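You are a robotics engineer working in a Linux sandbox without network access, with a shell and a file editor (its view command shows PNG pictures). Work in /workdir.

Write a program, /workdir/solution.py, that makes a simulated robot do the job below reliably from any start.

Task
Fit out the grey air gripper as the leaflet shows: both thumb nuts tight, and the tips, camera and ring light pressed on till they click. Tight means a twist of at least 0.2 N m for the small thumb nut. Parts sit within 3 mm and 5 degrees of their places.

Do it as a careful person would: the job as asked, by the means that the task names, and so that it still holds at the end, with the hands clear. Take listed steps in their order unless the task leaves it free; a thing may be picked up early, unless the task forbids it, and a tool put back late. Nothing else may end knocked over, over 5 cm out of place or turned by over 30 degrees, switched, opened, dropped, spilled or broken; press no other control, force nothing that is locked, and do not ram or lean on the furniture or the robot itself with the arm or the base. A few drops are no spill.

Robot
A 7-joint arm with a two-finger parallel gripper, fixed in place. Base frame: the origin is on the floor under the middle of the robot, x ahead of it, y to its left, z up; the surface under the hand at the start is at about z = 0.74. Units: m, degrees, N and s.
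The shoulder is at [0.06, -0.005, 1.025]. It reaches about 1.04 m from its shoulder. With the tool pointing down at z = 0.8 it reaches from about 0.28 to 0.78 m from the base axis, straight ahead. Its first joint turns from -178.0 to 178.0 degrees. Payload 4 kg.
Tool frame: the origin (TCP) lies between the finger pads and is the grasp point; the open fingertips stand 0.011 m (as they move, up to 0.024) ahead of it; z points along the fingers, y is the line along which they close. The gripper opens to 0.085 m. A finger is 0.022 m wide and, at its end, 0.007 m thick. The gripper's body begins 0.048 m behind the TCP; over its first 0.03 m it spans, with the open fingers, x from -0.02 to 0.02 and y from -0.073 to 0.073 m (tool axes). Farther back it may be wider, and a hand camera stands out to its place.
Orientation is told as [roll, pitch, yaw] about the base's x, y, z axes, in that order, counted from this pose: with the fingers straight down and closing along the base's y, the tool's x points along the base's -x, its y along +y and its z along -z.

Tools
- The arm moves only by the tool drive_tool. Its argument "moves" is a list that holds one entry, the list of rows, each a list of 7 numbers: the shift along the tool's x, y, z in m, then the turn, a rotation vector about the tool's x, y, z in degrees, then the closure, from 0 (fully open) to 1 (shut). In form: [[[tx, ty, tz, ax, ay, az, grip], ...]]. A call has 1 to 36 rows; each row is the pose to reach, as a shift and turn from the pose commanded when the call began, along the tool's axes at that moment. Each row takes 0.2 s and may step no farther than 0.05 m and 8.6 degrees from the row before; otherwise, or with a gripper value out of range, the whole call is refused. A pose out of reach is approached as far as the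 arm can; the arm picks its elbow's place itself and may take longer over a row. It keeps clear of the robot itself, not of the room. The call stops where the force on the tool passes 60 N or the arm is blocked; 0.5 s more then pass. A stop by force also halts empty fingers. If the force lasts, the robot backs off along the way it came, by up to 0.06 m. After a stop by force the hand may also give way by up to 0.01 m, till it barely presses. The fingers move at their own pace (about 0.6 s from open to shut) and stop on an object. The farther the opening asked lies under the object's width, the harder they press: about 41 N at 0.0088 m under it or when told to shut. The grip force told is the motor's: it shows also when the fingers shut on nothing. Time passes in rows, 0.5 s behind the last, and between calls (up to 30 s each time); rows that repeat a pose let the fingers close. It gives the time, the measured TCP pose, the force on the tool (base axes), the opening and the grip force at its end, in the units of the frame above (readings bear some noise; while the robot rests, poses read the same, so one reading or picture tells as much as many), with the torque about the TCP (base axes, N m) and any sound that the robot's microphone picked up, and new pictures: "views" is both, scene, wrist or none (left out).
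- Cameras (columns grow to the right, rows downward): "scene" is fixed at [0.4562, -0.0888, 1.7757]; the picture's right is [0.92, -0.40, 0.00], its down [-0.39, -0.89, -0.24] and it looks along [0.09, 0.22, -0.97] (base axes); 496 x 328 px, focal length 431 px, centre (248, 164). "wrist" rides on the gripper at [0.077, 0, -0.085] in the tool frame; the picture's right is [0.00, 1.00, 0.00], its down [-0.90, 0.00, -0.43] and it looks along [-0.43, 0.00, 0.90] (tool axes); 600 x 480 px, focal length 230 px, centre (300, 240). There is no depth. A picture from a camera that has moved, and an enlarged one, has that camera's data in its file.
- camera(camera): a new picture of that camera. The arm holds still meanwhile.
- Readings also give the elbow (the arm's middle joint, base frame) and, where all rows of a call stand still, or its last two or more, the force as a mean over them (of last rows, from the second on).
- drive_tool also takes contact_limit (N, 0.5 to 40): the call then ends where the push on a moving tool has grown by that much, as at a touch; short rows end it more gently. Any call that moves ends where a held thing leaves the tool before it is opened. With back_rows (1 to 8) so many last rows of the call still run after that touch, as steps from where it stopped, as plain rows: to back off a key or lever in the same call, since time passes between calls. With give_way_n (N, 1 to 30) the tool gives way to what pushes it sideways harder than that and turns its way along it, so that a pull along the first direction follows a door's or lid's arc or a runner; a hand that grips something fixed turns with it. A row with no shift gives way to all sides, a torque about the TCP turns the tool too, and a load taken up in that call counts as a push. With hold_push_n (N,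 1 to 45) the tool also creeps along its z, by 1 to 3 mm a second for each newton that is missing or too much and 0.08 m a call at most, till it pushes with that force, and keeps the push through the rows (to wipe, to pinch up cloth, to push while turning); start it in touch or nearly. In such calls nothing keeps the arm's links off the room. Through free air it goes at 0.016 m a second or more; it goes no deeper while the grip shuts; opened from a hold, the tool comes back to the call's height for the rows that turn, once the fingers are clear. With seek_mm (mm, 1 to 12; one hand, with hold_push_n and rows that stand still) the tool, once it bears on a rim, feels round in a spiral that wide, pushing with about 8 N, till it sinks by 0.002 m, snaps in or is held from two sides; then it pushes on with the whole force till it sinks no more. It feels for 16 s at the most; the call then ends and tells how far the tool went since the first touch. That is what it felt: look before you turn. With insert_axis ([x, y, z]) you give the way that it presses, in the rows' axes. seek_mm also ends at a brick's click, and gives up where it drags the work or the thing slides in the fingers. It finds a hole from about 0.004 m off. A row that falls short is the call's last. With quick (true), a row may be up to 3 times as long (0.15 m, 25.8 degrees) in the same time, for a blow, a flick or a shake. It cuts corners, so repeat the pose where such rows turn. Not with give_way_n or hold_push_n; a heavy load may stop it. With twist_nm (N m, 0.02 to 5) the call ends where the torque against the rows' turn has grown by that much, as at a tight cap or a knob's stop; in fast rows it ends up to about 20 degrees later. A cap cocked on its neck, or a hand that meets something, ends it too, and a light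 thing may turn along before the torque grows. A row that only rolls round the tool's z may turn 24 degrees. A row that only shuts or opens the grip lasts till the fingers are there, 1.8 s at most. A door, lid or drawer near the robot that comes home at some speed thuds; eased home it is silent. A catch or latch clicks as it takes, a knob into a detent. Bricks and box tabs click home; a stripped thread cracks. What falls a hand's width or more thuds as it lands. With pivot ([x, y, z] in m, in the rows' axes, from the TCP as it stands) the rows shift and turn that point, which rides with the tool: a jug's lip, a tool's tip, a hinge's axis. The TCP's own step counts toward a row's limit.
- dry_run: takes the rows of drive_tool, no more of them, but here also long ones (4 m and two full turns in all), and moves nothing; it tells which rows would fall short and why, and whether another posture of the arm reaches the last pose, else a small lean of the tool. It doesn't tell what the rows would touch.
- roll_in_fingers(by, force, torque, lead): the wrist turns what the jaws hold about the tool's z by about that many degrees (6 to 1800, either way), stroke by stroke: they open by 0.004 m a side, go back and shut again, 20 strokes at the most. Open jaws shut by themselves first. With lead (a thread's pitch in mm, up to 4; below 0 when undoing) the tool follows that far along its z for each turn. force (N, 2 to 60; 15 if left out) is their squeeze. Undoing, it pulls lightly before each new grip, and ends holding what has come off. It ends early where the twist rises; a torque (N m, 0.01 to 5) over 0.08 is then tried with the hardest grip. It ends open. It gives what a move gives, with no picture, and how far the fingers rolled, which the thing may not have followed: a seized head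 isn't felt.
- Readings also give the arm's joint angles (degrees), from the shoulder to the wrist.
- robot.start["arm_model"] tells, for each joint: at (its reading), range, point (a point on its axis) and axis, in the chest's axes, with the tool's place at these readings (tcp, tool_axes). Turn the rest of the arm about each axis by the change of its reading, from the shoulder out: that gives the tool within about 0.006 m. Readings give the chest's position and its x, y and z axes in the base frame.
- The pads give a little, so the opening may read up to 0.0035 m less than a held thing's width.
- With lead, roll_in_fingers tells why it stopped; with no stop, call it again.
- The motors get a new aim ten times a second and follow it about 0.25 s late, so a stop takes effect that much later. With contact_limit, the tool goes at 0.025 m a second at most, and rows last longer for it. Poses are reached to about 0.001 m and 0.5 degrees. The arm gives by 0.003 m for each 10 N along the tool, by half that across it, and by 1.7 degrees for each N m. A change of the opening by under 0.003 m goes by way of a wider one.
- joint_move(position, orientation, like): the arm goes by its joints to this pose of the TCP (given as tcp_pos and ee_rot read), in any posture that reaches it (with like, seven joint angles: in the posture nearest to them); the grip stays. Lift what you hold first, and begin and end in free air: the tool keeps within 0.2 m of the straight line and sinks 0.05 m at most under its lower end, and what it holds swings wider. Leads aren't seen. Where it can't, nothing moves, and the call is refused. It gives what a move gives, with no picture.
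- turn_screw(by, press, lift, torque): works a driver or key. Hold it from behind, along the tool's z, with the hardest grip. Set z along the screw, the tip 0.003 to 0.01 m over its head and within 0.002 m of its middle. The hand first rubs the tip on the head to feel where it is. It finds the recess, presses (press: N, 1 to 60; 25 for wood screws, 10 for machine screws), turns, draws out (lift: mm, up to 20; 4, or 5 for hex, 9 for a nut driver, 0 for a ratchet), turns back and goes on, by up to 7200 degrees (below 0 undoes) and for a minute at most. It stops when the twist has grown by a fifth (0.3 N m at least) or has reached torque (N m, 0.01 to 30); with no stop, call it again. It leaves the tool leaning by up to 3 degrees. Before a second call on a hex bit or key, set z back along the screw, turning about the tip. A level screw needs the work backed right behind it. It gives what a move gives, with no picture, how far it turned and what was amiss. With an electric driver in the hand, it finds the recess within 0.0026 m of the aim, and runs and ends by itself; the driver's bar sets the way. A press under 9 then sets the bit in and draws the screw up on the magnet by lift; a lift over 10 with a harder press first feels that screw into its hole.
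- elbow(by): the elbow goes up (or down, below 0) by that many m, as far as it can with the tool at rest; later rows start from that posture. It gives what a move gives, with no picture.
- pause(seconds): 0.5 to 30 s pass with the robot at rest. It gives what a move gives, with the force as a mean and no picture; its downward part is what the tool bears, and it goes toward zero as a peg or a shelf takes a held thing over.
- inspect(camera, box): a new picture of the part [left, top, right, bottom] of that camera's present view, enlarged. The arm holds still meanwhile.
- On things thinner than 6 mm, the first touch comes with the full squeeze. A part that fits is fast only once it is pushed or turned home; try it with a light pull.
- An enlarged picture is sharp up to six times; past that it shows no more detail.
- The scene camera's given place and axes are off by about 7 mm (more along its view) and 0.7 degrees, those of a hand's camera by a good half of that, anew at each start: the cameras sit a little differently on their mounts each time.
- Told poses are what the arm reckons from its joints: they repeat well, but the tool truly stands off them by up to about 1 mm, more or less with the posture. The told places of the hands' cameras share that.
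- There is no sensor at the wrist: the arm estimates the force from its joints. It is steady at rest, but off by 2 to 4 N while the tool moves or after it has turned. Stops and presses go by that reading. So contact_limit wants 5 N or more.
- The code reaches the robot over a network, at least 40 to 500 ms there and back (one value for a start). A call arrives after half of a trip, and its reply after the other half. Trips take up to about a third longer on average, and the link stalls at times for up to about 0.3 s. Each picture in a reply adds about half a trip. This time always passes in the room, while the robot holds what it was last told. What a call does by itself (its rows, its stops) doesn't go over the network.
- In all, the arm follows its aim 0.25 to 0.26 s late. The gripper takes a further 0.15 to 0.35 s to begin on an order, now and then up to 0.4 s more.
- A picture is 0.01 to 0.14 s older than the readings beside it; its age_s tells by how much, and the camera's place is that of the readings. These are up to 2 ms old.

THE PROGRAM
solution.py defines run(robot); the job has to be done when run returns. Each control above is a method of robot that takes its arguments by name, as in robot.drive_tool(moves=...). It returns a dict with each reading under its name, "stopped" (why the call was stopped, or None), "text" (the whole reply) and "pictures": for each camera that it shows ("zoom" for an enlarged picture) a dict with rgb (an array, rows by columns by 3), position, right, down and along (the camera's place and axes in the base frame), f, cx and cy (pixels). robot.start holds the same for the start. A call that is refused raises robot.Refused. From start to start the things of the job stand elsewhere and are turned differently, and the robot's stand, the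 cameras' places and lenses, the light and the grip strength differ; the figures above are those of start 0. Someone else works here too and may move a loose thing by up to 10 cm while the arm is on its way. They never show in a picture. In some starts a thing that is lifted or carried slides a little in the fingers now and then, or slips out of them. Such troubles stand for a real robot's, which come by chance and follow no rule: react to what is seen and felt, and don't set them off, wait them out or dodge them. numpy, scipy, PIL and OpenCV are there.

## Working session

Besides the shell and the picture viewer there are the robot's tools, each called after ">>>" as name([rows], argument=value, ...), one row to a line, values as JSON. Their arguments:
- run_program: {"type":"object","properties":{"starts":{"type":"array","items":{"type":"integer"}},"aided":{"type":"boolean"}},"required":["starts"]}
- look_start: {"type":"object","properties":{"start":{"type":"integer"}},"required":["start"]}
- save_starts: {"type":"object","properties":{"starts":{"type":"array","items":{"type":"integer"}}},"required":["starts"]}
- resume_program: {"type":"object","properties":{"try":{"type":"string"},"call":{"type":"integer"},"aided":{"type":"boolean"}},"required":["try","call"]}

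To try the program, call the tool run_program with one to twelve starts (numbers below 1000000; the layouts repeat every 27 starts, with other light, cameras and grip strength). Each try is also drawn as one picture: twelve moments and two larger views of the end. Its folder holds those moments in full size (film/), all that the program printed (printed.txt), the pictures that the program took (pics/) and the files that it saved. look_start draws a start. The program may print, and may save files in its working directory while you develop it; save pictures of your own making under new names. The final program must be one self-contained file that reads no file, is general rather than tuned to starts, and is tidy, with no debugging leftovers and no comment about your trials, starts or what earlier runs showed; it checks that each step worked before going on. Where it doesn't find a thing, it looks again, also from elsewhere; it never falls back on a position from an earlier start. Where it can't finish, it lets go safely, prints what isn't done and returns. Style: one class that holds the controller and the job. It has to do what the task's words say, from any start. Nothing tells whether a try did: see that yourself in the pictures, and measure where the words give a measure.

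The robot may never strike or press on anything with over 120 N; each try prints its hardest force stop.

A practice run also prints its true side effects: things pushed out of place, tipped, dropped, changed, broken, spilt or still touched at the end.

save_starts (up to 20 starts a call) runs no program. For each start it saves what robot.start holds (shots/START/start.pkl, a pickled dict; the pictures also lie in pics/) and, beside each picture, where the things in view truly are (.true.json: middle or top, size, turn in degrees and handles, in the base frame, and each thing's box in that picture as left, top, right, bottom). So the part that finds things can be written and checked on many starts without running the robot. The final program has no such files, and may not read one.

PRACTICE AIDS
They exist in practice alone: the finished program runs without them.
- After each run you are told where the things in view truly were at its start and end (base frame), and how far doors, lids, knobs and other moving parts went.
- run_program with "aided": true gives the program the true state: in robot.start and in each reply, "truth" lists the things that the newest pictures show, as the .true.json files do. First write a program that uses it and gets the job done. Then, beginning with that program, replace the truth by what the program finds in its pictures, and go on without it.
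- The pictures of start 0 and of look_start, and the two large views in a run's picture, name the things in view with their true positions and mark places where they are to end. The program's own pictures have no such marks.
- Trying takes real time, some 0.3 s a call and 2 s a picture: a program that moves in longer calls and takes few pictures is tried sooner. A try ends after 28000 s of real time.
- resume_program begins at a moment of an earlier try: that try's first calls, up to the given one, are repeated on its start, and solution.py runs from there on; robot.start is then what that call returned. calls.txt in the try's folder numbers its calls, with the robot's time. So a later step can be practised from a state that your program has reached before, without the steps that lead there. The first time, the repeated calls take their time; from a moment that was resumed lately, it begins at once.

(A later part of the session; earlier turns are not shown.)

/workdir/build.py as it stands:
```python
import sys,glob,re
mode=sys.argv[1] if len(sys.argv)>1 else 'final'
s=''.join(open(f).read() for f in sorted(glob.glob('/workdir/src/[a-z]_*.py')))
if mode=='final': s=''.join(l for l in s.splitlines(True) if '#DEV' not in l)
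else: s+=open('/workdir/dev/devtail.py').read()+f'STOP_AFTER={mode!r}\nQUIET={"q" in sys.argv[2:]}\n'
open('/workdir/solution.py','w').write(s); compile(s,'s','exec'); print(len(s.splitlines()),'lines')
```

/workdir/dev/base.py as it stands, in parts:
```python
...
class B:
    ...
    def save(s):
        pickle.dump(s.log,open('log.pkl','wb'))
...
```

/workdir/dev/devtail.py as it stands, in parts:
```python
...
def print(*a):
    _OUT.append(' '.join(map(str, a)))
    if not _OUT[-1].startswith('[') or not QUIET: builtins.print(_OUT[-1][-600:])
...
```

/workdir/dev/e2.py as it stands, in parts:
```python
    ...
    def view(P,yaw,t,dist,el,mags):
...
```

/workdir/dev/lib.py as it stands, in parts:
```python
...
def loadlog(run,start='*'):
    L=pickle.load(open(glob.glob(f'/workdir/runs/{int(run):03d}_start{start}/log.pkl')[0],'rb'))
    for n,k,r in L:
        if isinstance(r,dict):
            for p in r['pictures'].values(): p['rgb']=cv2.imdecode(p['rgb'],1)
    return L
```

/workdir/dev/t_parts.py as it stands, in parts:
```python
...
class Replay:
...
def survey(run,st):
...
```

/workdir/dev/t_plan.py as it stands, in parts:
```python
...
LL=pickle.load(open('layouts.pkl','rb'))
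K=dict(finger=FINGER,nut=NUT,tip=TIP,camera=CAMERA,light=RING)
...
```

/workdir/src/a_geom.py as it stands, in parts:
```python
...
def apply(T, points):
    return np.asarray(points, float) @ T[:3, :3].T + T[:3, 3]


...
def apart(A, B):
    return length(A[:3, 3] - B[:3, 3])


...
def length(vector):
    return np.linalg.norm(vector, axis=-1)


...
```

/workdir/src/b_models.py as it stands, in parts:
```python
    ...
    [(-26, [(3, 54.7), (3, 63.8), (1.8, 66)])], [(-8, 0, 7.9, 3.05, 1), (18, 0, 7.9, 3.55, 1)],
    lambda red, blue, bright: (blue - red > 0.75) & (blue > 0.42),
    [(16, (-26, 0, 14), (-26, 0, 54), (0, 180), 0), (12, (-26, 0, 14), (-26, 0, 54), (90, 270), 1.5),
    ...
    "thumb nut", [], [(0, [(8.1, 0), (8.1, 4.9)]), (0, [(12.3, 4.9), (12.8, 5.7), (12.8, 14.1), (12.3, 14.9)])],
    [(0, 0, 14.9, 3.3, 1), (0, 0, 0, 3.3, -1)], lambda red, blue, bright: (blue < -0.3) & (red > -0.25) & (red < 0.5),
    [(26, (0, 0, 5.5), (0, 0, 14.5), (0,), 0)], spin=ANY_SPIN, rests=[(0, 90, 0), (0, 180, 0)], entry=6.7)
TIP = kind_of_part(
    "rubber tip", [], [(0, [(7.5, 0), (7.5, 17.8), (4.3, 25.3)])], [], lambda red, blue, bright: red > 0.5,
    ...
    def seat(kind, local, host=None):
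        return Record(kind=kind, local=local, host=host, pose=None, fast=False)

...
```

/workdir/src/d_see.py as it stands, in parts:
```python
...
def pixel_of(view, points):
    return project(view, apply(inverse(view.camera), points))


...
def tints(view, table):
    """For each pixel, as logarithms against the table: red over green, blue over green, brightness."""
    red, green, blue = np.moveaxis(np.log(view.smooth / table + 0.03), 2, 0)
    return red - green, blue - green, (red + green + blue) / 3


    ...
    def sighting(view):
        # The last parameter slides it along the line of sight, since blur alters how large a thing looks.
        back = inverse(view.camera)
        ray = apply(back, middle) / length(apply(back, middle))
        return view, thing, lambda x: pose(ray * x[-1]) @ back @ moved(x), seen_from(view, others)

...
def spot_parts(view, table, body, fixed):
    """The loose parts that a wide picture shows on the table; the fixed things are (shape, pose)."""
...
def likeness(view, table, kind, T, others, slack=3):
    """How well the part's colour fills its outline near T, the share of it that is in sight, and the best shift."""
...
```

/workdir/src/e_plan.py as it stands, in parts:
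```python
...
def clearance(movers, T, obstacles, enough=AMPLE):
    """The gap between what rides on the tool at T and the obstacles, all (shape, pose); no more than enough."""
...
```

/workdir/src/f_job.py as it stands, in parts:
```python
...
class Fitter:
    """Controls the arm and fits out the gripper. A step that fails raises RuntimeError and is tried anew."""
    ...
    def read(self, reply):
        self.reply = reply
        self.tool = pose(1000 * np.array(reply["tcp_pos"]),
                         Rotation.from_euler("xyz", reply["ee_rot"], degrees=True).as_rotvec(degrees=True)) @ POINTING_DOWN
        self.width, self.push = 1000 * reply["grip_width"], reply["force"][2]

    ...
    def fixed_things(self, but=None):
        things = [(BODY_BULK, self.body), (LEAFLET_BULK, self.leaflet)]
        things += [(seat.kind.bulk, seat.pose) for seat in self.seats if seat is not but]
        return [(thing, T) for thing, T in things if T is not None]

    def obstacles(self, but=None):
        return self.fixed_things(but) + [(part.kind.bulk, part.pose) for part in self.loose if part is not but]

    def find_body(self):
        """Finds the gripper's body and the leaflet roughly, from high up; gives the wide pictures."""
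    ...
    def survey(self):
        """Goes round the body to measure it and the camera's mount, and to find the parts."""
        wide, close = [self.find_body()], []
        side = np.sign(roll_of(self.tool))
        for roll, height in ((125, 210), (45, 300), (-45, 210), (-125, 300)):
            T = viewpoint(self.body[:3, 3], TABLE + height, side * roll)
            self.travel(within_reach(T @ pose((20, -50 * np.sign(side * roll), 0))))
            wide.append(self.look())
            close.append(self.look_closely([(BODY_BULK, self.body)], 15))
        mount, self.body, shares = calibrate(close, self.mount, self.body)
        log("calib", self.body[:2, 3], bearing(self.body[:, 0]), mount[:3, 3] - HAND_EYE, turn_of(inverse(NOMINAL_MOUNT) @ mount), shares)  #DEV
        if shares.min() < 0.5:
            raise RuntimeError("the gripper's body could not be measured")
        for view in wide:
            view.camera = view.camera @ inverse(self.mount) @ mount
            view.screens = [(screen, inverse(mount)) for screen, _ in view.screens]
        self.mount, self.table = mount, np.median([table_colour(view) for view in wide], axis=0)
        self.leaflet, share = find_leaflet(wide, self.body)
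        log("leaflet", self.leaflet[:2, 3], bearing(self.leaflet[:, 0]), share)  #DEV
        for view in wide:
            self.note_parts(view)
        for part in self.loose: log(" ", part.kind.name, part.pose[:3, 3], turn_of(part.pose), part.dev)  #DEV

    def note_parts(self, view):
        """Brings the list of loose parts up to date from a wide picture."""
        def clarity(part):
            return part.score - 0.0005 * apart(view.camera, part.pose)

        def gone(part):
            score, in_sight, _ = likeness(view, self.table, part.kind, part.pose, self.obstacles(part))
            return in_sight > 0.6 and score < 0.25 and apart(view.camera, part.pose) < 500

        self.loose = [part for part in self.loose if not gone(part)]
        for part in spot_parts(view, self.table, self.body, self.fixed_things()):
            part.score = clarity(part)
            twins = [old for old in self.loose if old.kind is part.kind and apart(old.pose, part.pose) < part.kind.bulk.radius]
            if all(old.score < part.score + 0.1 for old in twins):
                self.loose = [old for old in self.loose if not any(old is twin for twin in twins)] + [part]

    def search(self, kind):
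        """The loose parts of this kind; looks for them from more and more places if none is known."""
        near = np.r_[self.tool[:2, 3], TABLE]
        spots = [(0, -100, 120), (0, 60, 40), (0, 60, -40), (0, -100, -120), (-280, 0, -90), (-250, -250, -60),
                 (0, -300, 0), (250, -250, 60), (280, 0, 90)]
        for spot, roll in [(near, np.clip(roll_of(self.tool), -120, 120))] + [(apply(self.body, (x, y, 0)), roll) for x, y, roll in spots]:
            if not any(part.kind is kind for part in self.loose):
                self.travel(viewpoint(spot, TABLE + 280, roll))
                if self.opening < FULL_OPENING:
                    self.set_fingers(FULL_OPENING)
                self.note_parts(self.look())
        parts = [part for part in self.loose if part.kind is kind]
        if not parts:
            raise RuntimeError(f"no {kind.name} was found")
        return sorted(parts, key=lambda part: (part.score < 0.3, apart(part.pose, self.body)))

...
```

View /workdir/m.png

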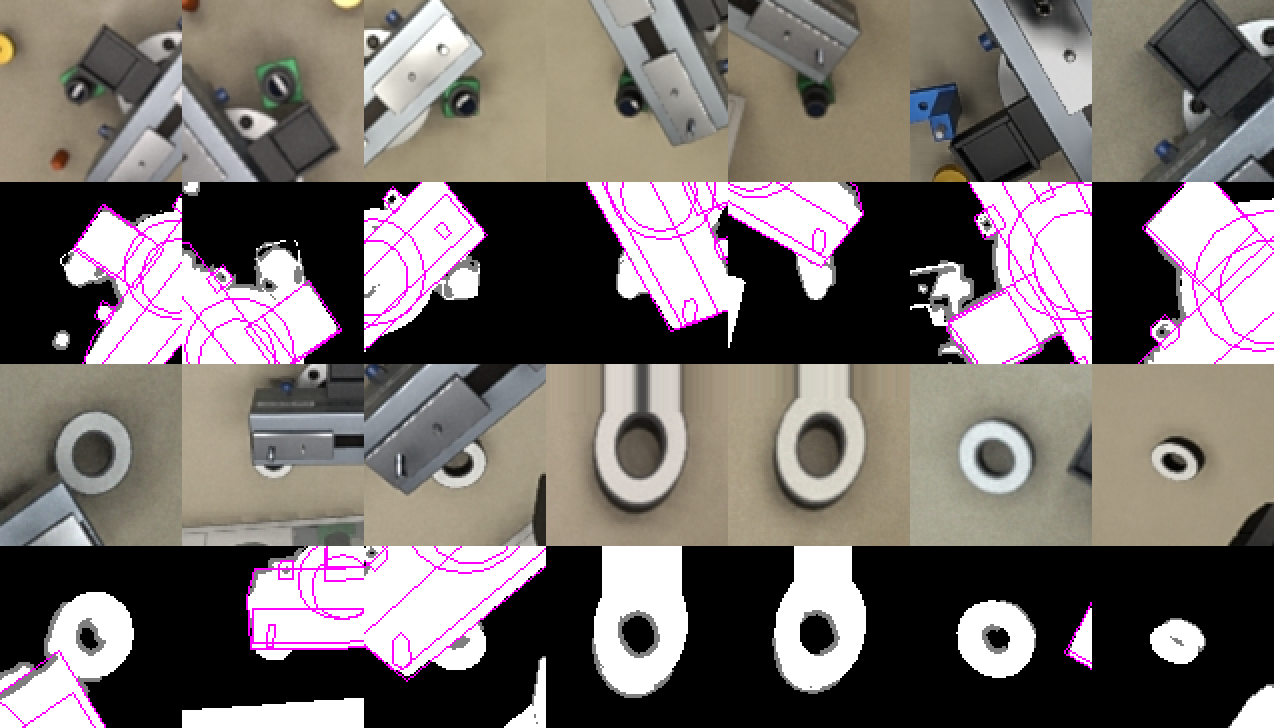

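```bash
cd /workdir && python - <<'EOF'
p='src/f_job.py'; s=open(p).read()
a=s.index('    def note_parts'); b=s.index('    def search')
s=s[:a]+'''    def note_parts(self, view):
        """Brings the list of loose parts up to date from a wide picture."""
        def gone(part):
            score, in_sight, _ = likeness(view, self.table, part.kind, part.pose, self.obstacles(part))
            return in_sight > 0.6 and score < 0.3 and apart(view.camera, part.pose) < 500

        def middle(part):
            return apply(part.pose, part.kind.bulk.middle)

        sightings = [(part.score, part) for part in self.loose if not gone(part)]
        for part in spot_parts(view, self.table, self.body, self.fixed_things()):
            part.score -= 0.0005 * apart(view.camera, part.pose)
            sightings.append((part.score + 0.1, part))
        self.loose = []
        for _, part in sorted(sightings, key=lambda sighting: -sighting[0]):
            kind = part.kind
            alike = [other for other in self.loose if other.kind is kind]
            is_twin = any(length(middle(other) - middle(part)) < 0.5 * kind.bulk.radius + 5 for other in alike)
            is_spare = len(alike) >= sum(seat.kind is kind and seat.pose is None for seat in self.seats)
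            overlaps = clearance([(kind.bulk, np.eye(4))], part.pose, self.obstacles()) < -3
            if not is_twin and (part.score > 0.55 or not (is_spare or overlaps)):
                self.loose.append(part)

'''+s[b:]
s=s.replace("wide, close = [self.find_body()], []","wide, close = [self.first_view, self.find_body()], []")
open(p,'w').write(s)
EOF
cat > dev/t.py <<'EOF'
from t_parts import *
for st in map(int,sys.argv[1:]):
    W,v0,mount,body,leaf,table=survey(11,st)
    F=Fitter(Replay(loadlog(11,st))); F.mount,F.body,F.leaflet,F.table=mount,body,leaf,table
    for v in [v0]+W: F.note_parts(v)
    truth=[(K[n],Q) for n,Q in LL[st][1]]
    print(st,len(F.loose),' '.join(f"{p.kind.name[:2]}:{p.score:.2f}/{min(apart(Q,p.pose) for k,Q in truth if k is p.kind):.1f}" for p in F.loose))
EOF
cd dev; export OMP_NUM_THREADS=1 OPENBLAS_NUM_THREADS=1; (python t.py 1 4 5 6 8 9 > /tmp/a.txt 2>&1 &  python t.py 11 12 13 14 15 17 > /tmp/b.txt 2>&1; wait); cat /tmp/a.txt /tmp/b.txt; cd ..; python build.py full q
```

```text
1 8 ri:0.65/0.6 ru:0.64/1.6 th:0.61/1.3 ru:0.67/1.0 fi:0.55/1.5 th:0.57/2.0 fi:0.42/1.4 ca:0.39/4.1
4 8 th:0.73/0.7 ri:0.71/0.2 th:0.69/0.5 ru:0.69/0.6 fi:0.51/1.5 ca:0.57/0.2 ru:0.54/1.2 fi:0.51/0.7
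5 7 ri:0.62/0.8 th:0.72/0.3 ru:0.59/0.8 ca:0.50/0.6 ru:0.44/1.6 fi:0.43/0.9 fi:0.03/6.2
6 8 ru:0.75/1.0 th:0.66/0.8 ru:0.60/2.8 ri:0.60/2.3 th:0.59/3.3 fi:0.47/1.9 ca:0.57/1.5 fi:0.46/3.6
8 8 th:0.65/0.7 ru:0.64/0.7 fi:0.63/0.5 th:0.62/2.1 ri:0.71/0.5 fi:0.63/2.0 ru:0.50/1.3 ca:0.50/1.8
9 7 ri:0.67/1.5 ru:0.75/0.6 th:0.71/0.1 fi:0.54/1.6 ru:0.64/0.9 fi:0.57/1.4 ca:0.53/0.1
11 8 th:0.62/1.9 ri:0.71/1.6 ru:0.61/0.6 ru:0.68/0.7 th:0.55/0.4 fi:0.65/0.5 fi:0.62/1.3 ca:0.55/0.8
12 8 th:0.64/0.5 th:0.73/0.7 fi:0.59/0.4 ri:0.58/1.3 ru:0.56/0.7 ca:0.54/0.9 ru:0.51/2.0 fi:0.54/1.5
13 8 ri:0.64/2.1 ru:0.61/1.3 ru:0.59/1.9 fi:0.64/0.3 th:0.44/1.9 ca:0.38/0.4 fi:0.45/0.9 th:0.29/4.7
14 7 ri:0.71/0.9 ru:0.75/1.2 th:0.71/1.5 ru:0.60/0.9 fi:0.58/1.7 ca:0.53/0.6 fi:0.51/1.2
15 8 ri:0.70/1.2 th:0.76/1.0 ru:0.65/0.9 ru:0.73/0.6 th:0.60/1.9 ca:0.55/1.0 fi:0.60/0.4 fi:0.48/0.8
17 8 ri:0.72/0.6 th:0.72/0.9 th:0.69/1.1 ru:0.65/0.4 fi:0.51/0.9 ca:0.52/1.5 ru:0.51/1.5 fi:0.30/8.0
1485 lines
```

```bash
cd /workdir/dev && cat > t2.py <<'EOF'
from t_parts import *
ims=[]
for st,k in ((5,4),(9,4),(14,2)):
    W,v0,mount,body,leaf,table=survey(11,st); v=W[-1]
    n,Q=LL[st][1][k]
    im=v.rgb.copy(); c=pixel_of(v,Q[:3,3]).round().astype(int); cv2.circle(im,tuple(map(int,c)),18,(255,0,255))
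    print([t[c[1]-2:c[1]+3,c[0]-2:c[0]+3].mean() for t in tints(v,table)], v.rgb[c[1]+3,c[0]+3],table)
    ims.append(im)
Image.fromarray(np.hstack(ims)).save('/workdir/m.png')
EOF
python t2.py
```

```text
[np.float32(0.0126469005), np.float32(-0.3669399), np.float32(0.030694705)] [255 255 168] [166.92 153.21 131.46]
[np.float32(-0.00082641246), np.float32(-0.30408308), np.float32(0.122004814)] [255 255 190] [150.61 140.64 118.16]
[np.float32(0.009509143), np.float32(-0.42714164), np.float32(0.03643293)] [228 226 145] [146.42 137.69 117.5 ]
```

View /workdir/m.png

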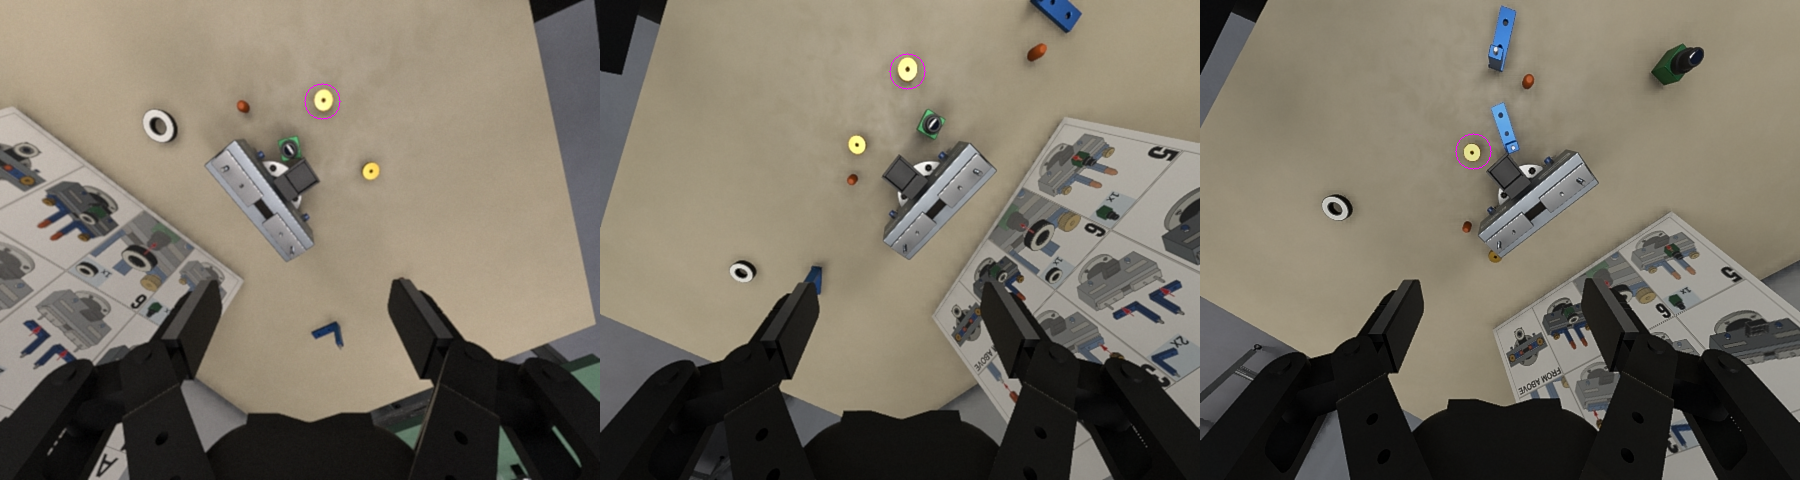

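```bash
cd /workdir && python - <<'EOF'
p='src/b_models.py'; s=open(p).read()
s=s.replace("lambda red, blue, bright: (blue - red > 0.75) & (blue > 0.42),","lambda red, blue, bright: np.where(bright > 0.15, (blue - red > 0.58) & (blue > 0.25), (blue - red > 0.75) & (blue > 0.42)),")
s=s.replace("""[(0, 0, 14.9, 3.3, 1), (0, 0, 0, 3.3, -1)], lambda red, blue, bright: (blue < -0.3) & (red > -0.25) & (red < 0.5),
""","""[(0, 0, 14.9, 3.3, 1), (0, 0, 0, 3.3, -1)],
    lambda red, blue, bright: np.where(bright > 0.3, blue - red < 0.07, blue < -0.3) & (red > -0.25) & (red < 0.45),
""")
open(p,'w').write(s)
EOF
cd dev; export OMP_NUM_THREADS=1 OPENBLAS_NUM_THREADS=1; (python t.py 1 4 5 6 8 9 > /tmp/a.txt 2>&1 &  python t.py 11 12 13 14 15 17 > /tmp/b.txt 2>&1; wait); cat /tmp/a.txt /tmp/b.txt; cd ..; python build.py full q
```

```text
1 8 ri:0.65/0.6 ru:0.64/1.6 th:0.61/1.3 ru:0.67/1.0 fi:0.55/1.5 th:0.57/2.0 fi:0.42/1.4 ca:0.39/4.1
4 8 th:0.72/0.7 ri:0.71/0.2 th:0.69/0.5 ru:0.69/0.6 fi:0.51/1.5 ca:0.57/0.2 ru:0.54/1.2 fi:0.51/0.7
5 8 th:0.75/0.1 ri:0.62/0.8 th:0.72/0.3 ru:0.59/0.8 ca:0.50/0.6 ru:0.44/1.6 fi:0.43/0.9 fi:0.03/6.2
6 8 ru:0.75/1.0 th:0.56/0.9 ru:0.60/2.8 ri:0.60/2.3 th:0.59/3.3 fi:0.47/1.9 ca:0.57/1.5 fi:0.46/3.6
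8 8 th:0.65/0.7 ru:0.64/0.7 fi:0.63/0.5 th:0.62/2.1 ri:0.71/0.5 fi:0.63/2.0 ru:0.50/1.3 ca:0.50/1.8
9 8 ri:0.67/1.5 ru:0.75/0.6 th:0.74/0.5 th:0.71/0.1 fi:0.54/1.6 ru:0.64/0.9 fi:0.57/1.4 ca:0.53/0.1
11 8 th:0.62/1.9 ri:0.71/1.6 ru:0.61/0.6 ru:0.68/0.7 th:0.55/0.4 fi:0.65/0.5 fi:0.62/1.3 ca:0.55/0.8
12 8 th:0.64/0.5 th:0.73/0.7 fi:0.59/0.4 ri:0.58/1.3 ru:0.56/0.7 ca:0.54/0.9 ru:0.51/2.0 fi:0.54/1.5
13 8 ri:0.64/2.1 ru:0.61/1.3 ru:0.59/1.9 fi:0.64/0.3 th:0.44/1.9 ca:0.38/0.4 fi:0.45/0.9 th:0.29/4.7
14 8 ri:0.71/0.9 th:0.76/1.1 ru:0.75/1.2 th:0.71/1.5 ru:0.60/0.9 fi:0.58/1.7 ca:0.53/0.6 fi:0.53/1.2
15 8 ri:0.70/1.2 th:0.67/1.6 ru:0.65/0.9 ru:0.73/0.6 th:0.60/1.9 ca:0.55/1.0 fi:0.60/0.4 fi:0.48/0.8
17 8 ri:0.72/0.6 th:0.72/0.9 th:0.69/1.1 ru:0.65/0.4 fi:0.51/0.9 ca:0.52/1.5 ru:0.51/1.5 fi:0.30/8.0
1486 lines
```

>>> run_program(starts=[2,3,9], aided=true)

```text
start 2: the program did not end by itself; ended at 29081 s after 9979 calls; force stops 0; side effects: none; picture: runs/012_start2/film.png
truly, at the start (base frame, m): gripper finger middle [0.69, 0.369, 0.773], turned -33.0 degrees; gripper finger middle [0.595, -0.076, 0.773], turned -153.0 degrees; small thumb nut middle [0.729, -0.033, 0.747], turned 59.0 degrees; rubber tip middle [0.529, 0.235, 0.753], turned 132.0 degrees; small thumb nut middle [0.501, 0.122, 0.747], turned 85.0 degrees; rubber tip middle [0.546, 0.076, 0.753], turned -88.0 degrees; small camera middle [0.394, 0.166, 0.767], turned -142.0 degrees; ring light middle [0.585, -0.154, 0.746], turned -174.0 degrees
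truly, at the end (base frame, m): gripper finger middle [0.65, 0.098, 0.868], turned 90.0 degrees; gripper finger middle [0.65, 0.003, 0.868], turned -90.0 degrees; small thumb nut middle [0.65, -0.016, 0.85], turned 26.0 degrees; rubber tip middle [0.529, 0.235, 0.753], turned 132.0 degrees; small thumb nut middle [0.501, 0.122, 0.747], turned 85.0 degrees; rubber tip middle [0.546, 0.076, 0.753], turned -88.0 degrees; small camera middle [0.394, 0.166, 0.767], turned -142.0 degrees; ring light middle [0.585, -0.154, 0.746], turned -174.0 degrees; leaflet middle [0.885, 0.086, 0.873], turned -96.0 degrees

start 3: the program ran to its end; ended at 582 s after 240 calls; force stops 0; side effects: none; picture: runs/012_start3/film.png
truly, at the start (base frame, m): gripper finger middle [0.568, 0.287, 0.773], turned -144.0 degrees; gripper finger middle [0.499, -0.153, 0.773], turned -76.0 degrees; small thumb nut middle [0.714, 0.067, 0.747], turned -29.0 degrees; rubber tip middle [0.382, 0.002, 0.753], turned 30.0 degrees; small thumb nut middle [0.534, -0.017, 0.747], turned 110.0 degrees; rubber tip middle [0.673, -0.168, 0.753], turned 152.0 degrees; small camera middle [0.498, 0.198, 0.767], turned -115.0 degrees; ring light middle [0.405, -0.11, 0.746], turned 78.0 degrees
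truly, at the end (base frame, m): gripper finger middle [0.6, -0.052, 0.868], turned 90.0 degrees; gripper finger middle [0.6, -0.148, 0.868], turned -90.0 degrees; small thumb nut middle [0.6, -0.166, 0.85], turned -71.0 degrees; rubber tip middle [0.6, -0.078, 0.903], turned 77.0 degrees; small thumb nut middle [0.6, -0.034, 0.85], turned 69.0 degrees; rubber tip middle [0.6, -0.122, 0.903], turned 151.0 degrees; small camera middle [0.538, -0.1, 0.823], turned -91.0 degrees; ring light middle [0.538, -0.1, 0.842], turned 75.0 degrees; leaflet middle [0.888, 0.008, 0.873], turned -91.0 degrees
NOT FAST camera
The air gripper is fitted out.

start 9: the program ran to its end; ended at 162 s after 67 calls; force stops 0; side effects: none; picture: runs/012_start9/film.png
truly, at the start (base frame, m): gripper finger middle [0.612, 0.321, 0.773], turned 11.0 degrees; gripper finger middle [0.597, -0.223, 0.773], turned -61.0 degrees; small thumb nut middle [0.515, 0.036, 0.747], turned 45.0 degrees; rubber tip middle [0.63, 0.276, 0.753], turned 40.0 degrees; small thumb nut middle [0.513, 0.154, 0.747], turned -27.0 degrees; rubber tip middle [0.539, -0.011, 0.753], turned -171.0 degrees; small camera middle [0.58, 0.125, 0.767], turned -168.0 degrees; ring light middle [0.476, -0.292, 0.746], turned -16.0 degrees
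truly, at the end (base frame, m): gripper finger middle [0.65, 0.098, 0.868], turned 90.0 degrees; gripper finger middle [0.611, -0.139, 0.749], turned -83.0 degrees; small thumb nut middle [0.515, 0.036, 0.747], turned 45.0 degrees; rubber tip middle [0.63, 0.276, 0.753], turned 40.0 degrees; small thumb nut middle [0.513, 0.154, 0.747], turned -27.0 degrees; rubber tip middle [0.539, -0.011, 0.753], turned -171.0 degrees; small camera middle [0.58, 0.125, 0.767], turned -168.0 degrees; ring light middle [0.476, -0.292, 0.746], turned -16.0 degrees; leaflet middle [0.875, 0.083, 0.873], turned -74.0 degrees
NOT FAST finger
Trying again: the finger left the fingers
Trying again: the hand can't get at the finger
Trying again: the hand can't get at the finger
Trying again: the hand can't get at the finger
Trying again: the hand can't get at the finger
Giving up: the hand can't get at the finger
Not done: finger, thumb nut, thumb nut, rubber tip, rubber tip, camera, ring light
```

```bash
cd /workdir; cat runs/012_start3/out.txt | cut -c1-220; echo; cat runs/012_start9/out.txt | cut -c1-220 | tail -n +13; ls runs/012_start2; head -c 1500 runs/012_start2/printed.txt; sed -n '85,130p' runs/012_start2/calls.txt | cut -c1-150
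```

```text
[3 4s] body [ 600.96 -104.41] -90.06 0.81
[3 4s] leaflet [893.73   4.9 ] -93.06 0.73
[17 24s] calib [600.29 -99.41] -89.90 [ 4.33 -0.84 -3.74] [ 0.22  0.32 -0.09] [0.74 0.8  0.79 0.75]
[17 24s] leaflet [890.92   7.22] -91.56 0.66
[17 24s]   ring light [ 404.83 -109.3   740.  ] [0.   0.   1.78] (0.94, 0.98)
[17 24s]   thumb nut [534.58 -16.27 740.  ] [ 0.    0.   -0.08] (0.91, 0.92)
[17 24s]   rubber tip [381.62   1.5  740.  ] [0.   0.   1.55] (0.88, 0.99)
[17 24s]   rubber tip [ 673.6  -166.89  740.  ] [0.   0.   0.04] (0.83, 0.99)
[17 24s]   finger [ 499.53 -151.96  740.  ] [  0.     0.   -75.99] (0.77, 0.96)
[17 24s]   thumb nut [713.16  67.77 740.  ] [0.  0.  0.5] (0.91, 0.87)
[17 24s]   camera [497.92 197.09 740.  ] [ 0.    0.   64.17] (0.86, 0.85)
[17 24s]   finger [568.25 285.45 740.  ] [  -0.     -0.   -143.81] (0.8, 0.9)
[17 24s] pick finger [ 499.53 -151.96  740.  ] cost 2.88 w 12 lean 0.00 roll 30.32 room 6.00 [0. 0. 3.] [0. 0. 3.] direct
[22 42s]   part [ 499.46 -151.76  740.  ] [  0.     0.   -76.27] 0.96 (0.87, 0.98)
[25 50s]   grip 11.90 [ 0.21  0.71 -0.36] [1.4, -1.1, 0.3]
[28 55s]   held [-0.52 -0.71 -0.12] [-0.13 -0.26 -0.31] 0.94
[28 55s]   seat [-0.31 -0.31 -0.3 ] 0.05 0.65
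[30 60s]    ! ["stopped in row 15: the force on the tool changed by as much as was asked; the commanded pose now lies on the row's line, as far along as the"]
[30 60s]   lower [0.36 0.2  0.25] [-0.7, -2.3, -0.3] stopped in row 15: the force on the tool changed by as much as was asked; the commanded pose now lies on the row's line, as far along as the tool got False
[34 65s]   seated [ 0.2  -0.05  0.2 ] -0.32 0.98
[34 65s] pick finger [568.25 285.45 740.  ] cost 0.40 w 16 lean 0.00 roll 6.57 room 6.00 [0. 0. 3.] [0. 0. 3.] direct
[38 70s]   part [568.33 287.59 740.  ] [  -0.     -0.   -143.73] 0.99 (0.75, 0.86)
[42 78s]   grip 15.90 [ 1.01 -0.27  0.19] [-0.5, 0.0, 1.4]
[46 86s]   held [0.32 0.56 0.14] [-0.04 -0.16  0.07] 0.97
[46 86s]   seat [ 0.06 -0.34 -0.1 ] -0.09 0.80
[48 92s]    ! ["stopped in row 16: the force on the tool changed by as much as was asked; the commanded pose now lies on the row's line, as far along as the"]
[48 92s]   lower [-0.03 -0.5   0.09] [-3.2, -0.7, 1.3] stopped in row 16: the force on the tool changed by as much as was asked; the commanded pose now lies on the row's line, as far along as the tool got False
[52 97s]   seated [ 0.17 -0.27  0.07] 0.15 1.00
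[52 97s] pick thumb nut [534.28 -17.23 740.  ] cost 1.92 w 26 lean 7.00 roll 134.77 room 6.00 [0. 0. 3.] [0. 0. 3.] direct
[57 108s]   part [533.57 -16.82 740.  ] [ 0.    0.   -0.74] 1.00 (0.94, 1.0)
[61 117s]   grip 26.10 [-0.06 -0.1  -0.24] [-1.8, 0.2, -1.4]
[65 122s]   held [-0.28 -0.46 -0.04] [ 0.63  0.34 -0.05] 1.00
[65 122s]   seat [-0.48 -0.11 -0.27] 0.04 0.82
[67 126s]    ! ["stopped in row 8: the force on the tool changed by as much as was asked; the commanded pose now lies on the row's line, as far along as the "]
[67 126s]   lower [-0.02  0.42 -0.15] [-1.6, 0.5, -1.1] stopped in row 8: the force on the tool changed by as much as was asked; the commanded pose now lies on the row's line, as far along as the tool got False
[71 130s]   seated [ 0.12  0.13 -0.29] 0.00 0.96
[76 142s]   seat [-0.03 -0.1  -0.18] 0.01 0.84
[77 142s]   seated [ 0.06 -0.08 -0.9 ] 0.00 0.98
[77 142s]   nut left 4.85 False
[79 157s]   strokes [599.9 -33.7 876.1] [-2.1, -2.5, 3.0] 26.10 15.90
[80 170s]   strokes [600.  -33.7 875.2] [-1.5, -1.7, 0.8] 26.10 16.30
[81 184s]   strokes [599.8 -33.9 875. ] [-2.8, -0.2, 2.1] 26.10 16.10
[82 197s]   strokes [599.9 -33.6 873.8] [-2.3, 0.8, 1.0] 26.10 16.30
[83 211s]   strokes [599.5 -34.  873.1] [-2.8, -1.0, 0.1] 26.10 14.60
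[86 214s]   seat [ 0.1  -0.29 -0.17] -0.01 0.84
[87 214s]   seated [-0.03 -0.05  0.32] 0.00 0.98
[87 214s]   nut left 0.50 False
[89 230s]   strokes [599.6 -34.  872.6] [-5.5, -0.9, -1.0] 25.50 15.00
[92 239s]   roll ['fingers rolled: 50.0']
[94 241s]   seat [ 0.24 -0.4  -0.06] 0.00 0.98
[95 241s]   seated [-0.01 -0.    0.2 ] 0.00 1.00
[95 241s]   nut left 0.20 False
[97 253s]   strokes [600.5 -33.2 872.1] [0.9, 3.3, -0.3] 25.20 13.70
[100 270s]    ! ['stopped: the twist at the wrist rose to the torque asked for']
[100 270s]   roll ['fingers rolled: 30.0', 'stopped: the twist at the wrist rose to the torque asked for']
[102 271s]   seat [ 0.76 -0.11 -0.18] 0.78 0.84
[103 271s]   seated [-0.26 -0.24  0.13] 0.00 0.98
[103 271s]   nut left 0.13 True
[103 271s] pick thumb nut [713.15  68.29 740.  ] cost 0.22 w 26 lean 0.00 roll -50.57 room 6.00 [0. 0. 3.] [0. 0. 3.] direct
[108 277s]   part [714.09  67.2  740.  ] [ 0.   0.  -7.2] 1.00 (0.86, 0.89)
[111 285s]   grip 25.20 [ 0.61 -0.3  -0.03] [1.5, -2.1, 0.5]
[115 292s]   held [-0.16 -0.68 -0.  ] [ 0.66 -0.27 -0.03] 0.99
[115 292s]   seat [ 0.21 -0.03 -0.19] -0.02 0.65
[117 296s]    ! ["stopped in row 8: the force on the tool changed by as much as was asked; the commanded pose now lies on the row's line, as far along as the "]
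[117 296s]   lower [-0.25 -0.24 -0.1 ] [2.1, -1.1, 0.5] stopped in row 8: the force on the tool changed by as much as was asked; the commanded pose now lies on the row's line, as far along as the tool got False
[121 300s]   seated [-0.07 -0.06 -0.62] 0.00 1.00
[125 307s]   seat [ 0.22  0.13 -0.29] 0.54 0.65
[126 307s]   seated [ 0.13 -0.34 -0.84] 0.00 0.93
[126 307s]   nut left 4.64 False
[128 323s]   strokes [ 599.8 -165.6  875.8] [-3.5, 1.6, 2.5] 26.10 15.10
[129 336s]   strokes [ 599.8 -166.1  875.2] [-2.3, 0.1, -0.2] 26.10 15.30
[130 351s]   strokes [ 599.9 -165.6  873.7] [-2.1, 1.5, -1.5] 26.10 15.90
[131 364s]   strokes [ 600.  -165.7  873.3] [-0.9, -1.3, -0.2] 25.50 14.50
[132 378s]   strokes [ 599.9 -165.8  872.8] [-2.9, 1.1, 0.2] 25.20 13.40
[135 388s]   roll ['fingers rolled: 50.0']
[137 389s]   seat [ 0.08 -0.04 -0.04] 0.15 0.73
[138 389s]   seated [-0.02 -0.02  0.43] 0.00 1.00
[138 389s]   nut left 0.43 False
[140 407s]   strokes [ 600.  -165.7  871.8] [4.1, 1.7, -1.7] 25.50 14.30
[143 418s]   roll ['fingers rolled: 50.0']
[145 420s]   seat [-0.09  0.2  -0.04] 0.22 0.74
[146 420s]   seated [-0.05 -0.04 -0.6 ] 0.00 1.00
[146 420s]   nut left -0.60 False
[148 432s]   strokes [ 600.2 -165.3  871. ] [2.7, 0.4, 1.8] 26.10 15.10
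[151 448s]    ! ['stopped: the twist at the wrist rose to the torque asked for']
[151 448s]   roll ['fingers rolled: 17.0', 'stopped: the twist at the wrist rose to the torque asked for']
[153 450s]   seat [ 0.19 -0.09 -0.02] 0.26 0.59
[154 450s]   seated [-0.18 -0.14 -0.38] 0.00 1.00
[154 450s]   nut left -0.38 True
[154 450s] pick rubber tip [ 673.6  -166.89  740.  ] cost 1.53 w 15 lean 7.00 roll -30.29 room 6.00 [0. 0. 3.] [0. 0. 3.] direct
[159 456s]   part [ 673.61 -167.63  740.  ] [0.   0.   0.72] 0.99 (0.92, 0.98)
[162 463s]   grip 14.80 [0.49 0.42 0.25] [-0.6, -1.0, 1.1]
[166 469s]   held [ 0.48 -0.75  0.02] [-0.96  2.06  0.07] 0.91
[166 469s]   seat [ 0.03 -0.16 -0.03] -0.03 0.95
[168 474s]    ! ["stopped in row 10: the force on the tool changed by as much as was asked; the commanded pose now lies on the row's line, as far along as the"]
[168 474s]   lower [ 0.33 -0.2   4.15] [1.8, 0.5, -2.0] stopped in row 10: the force on the tool changed by as much as was asked; the commanded pose now lies on the row's line, as far along as the tool got False
[169 475s]   press [ 602.4 -124.7  923.3] [1.0, 0.9, 2.0] False
[170 476s]   press [ 602.4 -124.7  923.3] [-0.5, 0.9, 6.7] False
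[171 477s]   press [ 602.7 -124.8  922.6] [-1.6, 0.7, 8.5] False
[172 478s]    ! ['heard: snap']
[172 478s]   press [ 602.3 -124.7  919. ] [-2.1, 0.6, 7.8] True
[177 483s]   seated [-0.04 -0.02 -0.46] 0.00 0.83
[177 483s] pick rubber tip [381.87   2.18 740.  ] cost 1.46 w 15 lean 7.00 roll -42.62 room 6.00 [0. 0. 3.] [0. 0. 3.] direct
[181 488s]   part [382.05   2.37 740.  ] [ 0.   0.  -0.2] 0.99 (0.92, 0.96)
[185 498s]   grip 14.80 [-0.51 -0.55 -0.35] [0.4, -0.6, 0.2]
[188 503s]   held [0.05 0.37 0.02] [ 0.   -0.17 -0.  ] 0.79
[188 503s]   seat [0.07 0.34 0.04] 0.37 0.95
[190 507s]    ! ["stopped in row 8: the force on the tool changed by as much as was asked; the commanded pose now lies on the row's line, as far along as the "]
[190 507s]   lower [-0.45  0.46  5.36] [2.3, 3.1, 0.6] stopped in row 8: the force on the tool changed by as much as was asked; the commanded pose now lies on the row's line, as far along as the tool got False
[191 508s]   press [602.5 -77.5 924.3] [0.9, 2.6, 4.8] False
[192 510s]   press [602.5 -77.5 923.9] [0.5, 2.4, 7.0] False
[193 511s]   press [602.6 -77.7 923. ] [-0.8, 1.7, 10.0] False
[194 512s]   press [602.6 -77.7 919.9] [-0.9, 0.4, 10.1] False
[195 513s]    ! ['heard: snap']
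[195 513s]   press [602.6 -77.7 918.6] [-2.0, 1.4, 12.1] True
[200 518s]   seated [0.06 0.34 0.23] 0.00 0.82
[200 518s] pick camera [497.91 198.3  740.  ] cost 2.79 w 29 lean 15.00 roll -53.00 room 6.00 [0. 0. 3.] [0. 0. 3.] direct
[204 525s]   part [498.15 198.07 740.  ] [ 0.    0.   65.58] 0.92 (0.91, 0.81)
[208 533s]   grip 28.70 [ 0.28 -0.    0.03] [0.0, 0.3, 0.9]
[211 539s]   held [ 0.31 -0.3  -0.08] [ 0.07 -0.22 -0.55] 0.93
[211 539s]   seat [ 0.12 -0.06 -0.05] 0.12 0.93
[213 544s]    ! ['heard: snap', "stopped in row 10: the force on the tool changed by as much as was asked; the commanded pose now lies on the row's line, as far along as the"]
[213 544s]   lower [-0.23  0.05  0.03] [0.1, 1.8, -1.1] stopped in row 10: the force on the tool changed by as much as was asked; the commanded pose now lies on the row's line, as far along as the tool got True
[218 549s]   seated [0.58 0.38 2.16] -0.56 0.99
NOT FAST camera
[218 549s] pick ring light [ 404.83 -109.3   740.  ] cost 0.57 w 44 lean 0.00 roll 19.37 room 6.00 [0. 0. 3.] [0. 0. 3.] direct
[222 552s]   part [ 404.89 -108.93  740.  ] [0.   0.   5.76] 0.98 (0.94, 0.75)
[226 561s]   grip 42.90 [ 0.51 -0.87  0.76] [-1.4, 0.4, -0.7]
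[229 566s]   held [0.36 0.6  0.05] [-0.07 -0.38 -0.38] 0.96
[229 566s]   seat [-0.14  0.03 -0.06] -0.05 0.85
[231 571s]    ! ["stopped in row 12: the force on the tool changed by as much as was asked; the commanded pose now lies on the row's line, as far along as the"]
[231 571s]   lower [-0.19 -0.23  2.2 ] [1.3, 0.8, -1.6] stopped in row 12: the force on the tool changed by as much as was asked; the commanded pose now lies on the row's line, as far along as the tool got False
[232 572s]   press [538.6 -99.7 864.8] [0.1, 0.8, 3.1] False
[233 573s]   press [538.6 -99.6 864.7] [-1.0, 1.1, 6.8] False
[234 574s]    ! ['heard: snap']
[234 574s]   press [538.6 -99.6 861. ] [-3.7, 0.8, 6.8] True
[239 580s]   seated [ 0.05 -0.12 -0.64] 0.00 0.99
The air gripper is fitted out.

[17 26s] pick finger [612.33 319.14 740.  ] cost 0.89 w 16 lean 0.00 roll -20.23 room 6.00 [0. 0. 3.] [0. 0. 3.] direct
[22 45s]   part [612.77 320.55 740.  ] [ 0.    0.   10.82] 0.98 (0.81, 0.97)
[25 53s]   grip 15.90 [-0.63 -0.07 -0.11] [-0.5, 0.3, 0.1]
[29 61s]   held [-0.16 -0.08  0.  ] [ 0.37 -0.54 -0.2 ] 0.90
[29 61s]   seat [ 0.18  0.41 -0.01] 0.14 0.78
[31 67s]   lower [ 0.29 -0.25 -0.95] [-0.7, 0.2, 5.1] None False
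[35 72s]   seated [0.19 0.84 3.38] 0.04 0.98
NOT FAST finger
[35 72s] pick finger [ 596.12 -221.33  740.  ] cost 1.08 w 16 lean 0.00 roll -39.99 room 6.00 [0. 0. 3.] [0. 0. 3.] direct
[39 80s]   part [ 596.52 -223.34  740.  ] [  0.     0.   -60.83] 0.98 (0.9, 0.96)
[43 89s]   grip 15.90 [ 0.35 -0.26  0.59] [-0.4, -1.1, 0.2]
[45 94s]    ! ['stopped in row 7: the held thing left the tool; the commanded pose is now the measured one']
Trying again: the finger left the fingers
Trying again: the hand can't get at the finger
Trying again: the hand can't get at the finger
Trying again: the hand can't get at the finger
Trying again: the hand can't get at the finger
Giving up: the hand can't get at the finger
Not done: finger, thumb nut, thumb nut, rubber tip, rubber tip, camera, ring light
calls.txt
film
film.png
pics
printed.txt
solution.py
85 200.8 s drive_tool
86 200.9 s inspect
87 201.1 s inspect
88 202.9 s drive_tool
89 215.9 s drive_tool
90 229.4 s drive_tool
91 230.5 s drive_tool
92 232.4 s drive_tool
93 239.1 s roll_in_fingers
94 240.5 s drive_tool
95 240.6 s inspect
96 240.7 s inspect
97 243.4 s drive_tool
98 252.8 s drive_tool
99 254.0 s drive_tool
100 256.0 s drive_tool
101 262.7 s roll_in_fingers
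102 264.1 s drive_tool
103 264.1 s inspect
104 264.3 s inspect
105 266.9 s drive_tool
106 276.5 s drive_tool
107 277.6 s drive_tool
108 279.8 s drive_tool
109 286.5 s roll_in_fingers
110 287.8 s drive_tool
111 287.9 s inspect
112 288.0 s inspect
113 290.7 s drive_tool
114 300.6 s drive_tool
115 301.8 s drive_tool
116 303.8 s drive_tool
117 310.5 s roll_in_fingers
118 311.9 s drive_tool
119 311.9 s inspect
120 312.1 s inspect
121 314.8 s drive_tool
122 323.9 s drive_tool
123 325.0 s drive_tool
124 327.0 s drive_tool
125 333.7 s roll_in_fingers
126 335.1 s drive_tool
127 338.1 s drive_tool
128 339.3 s drive_tool
129 340.5 s drive_tool
130 340.6 s inspect
```

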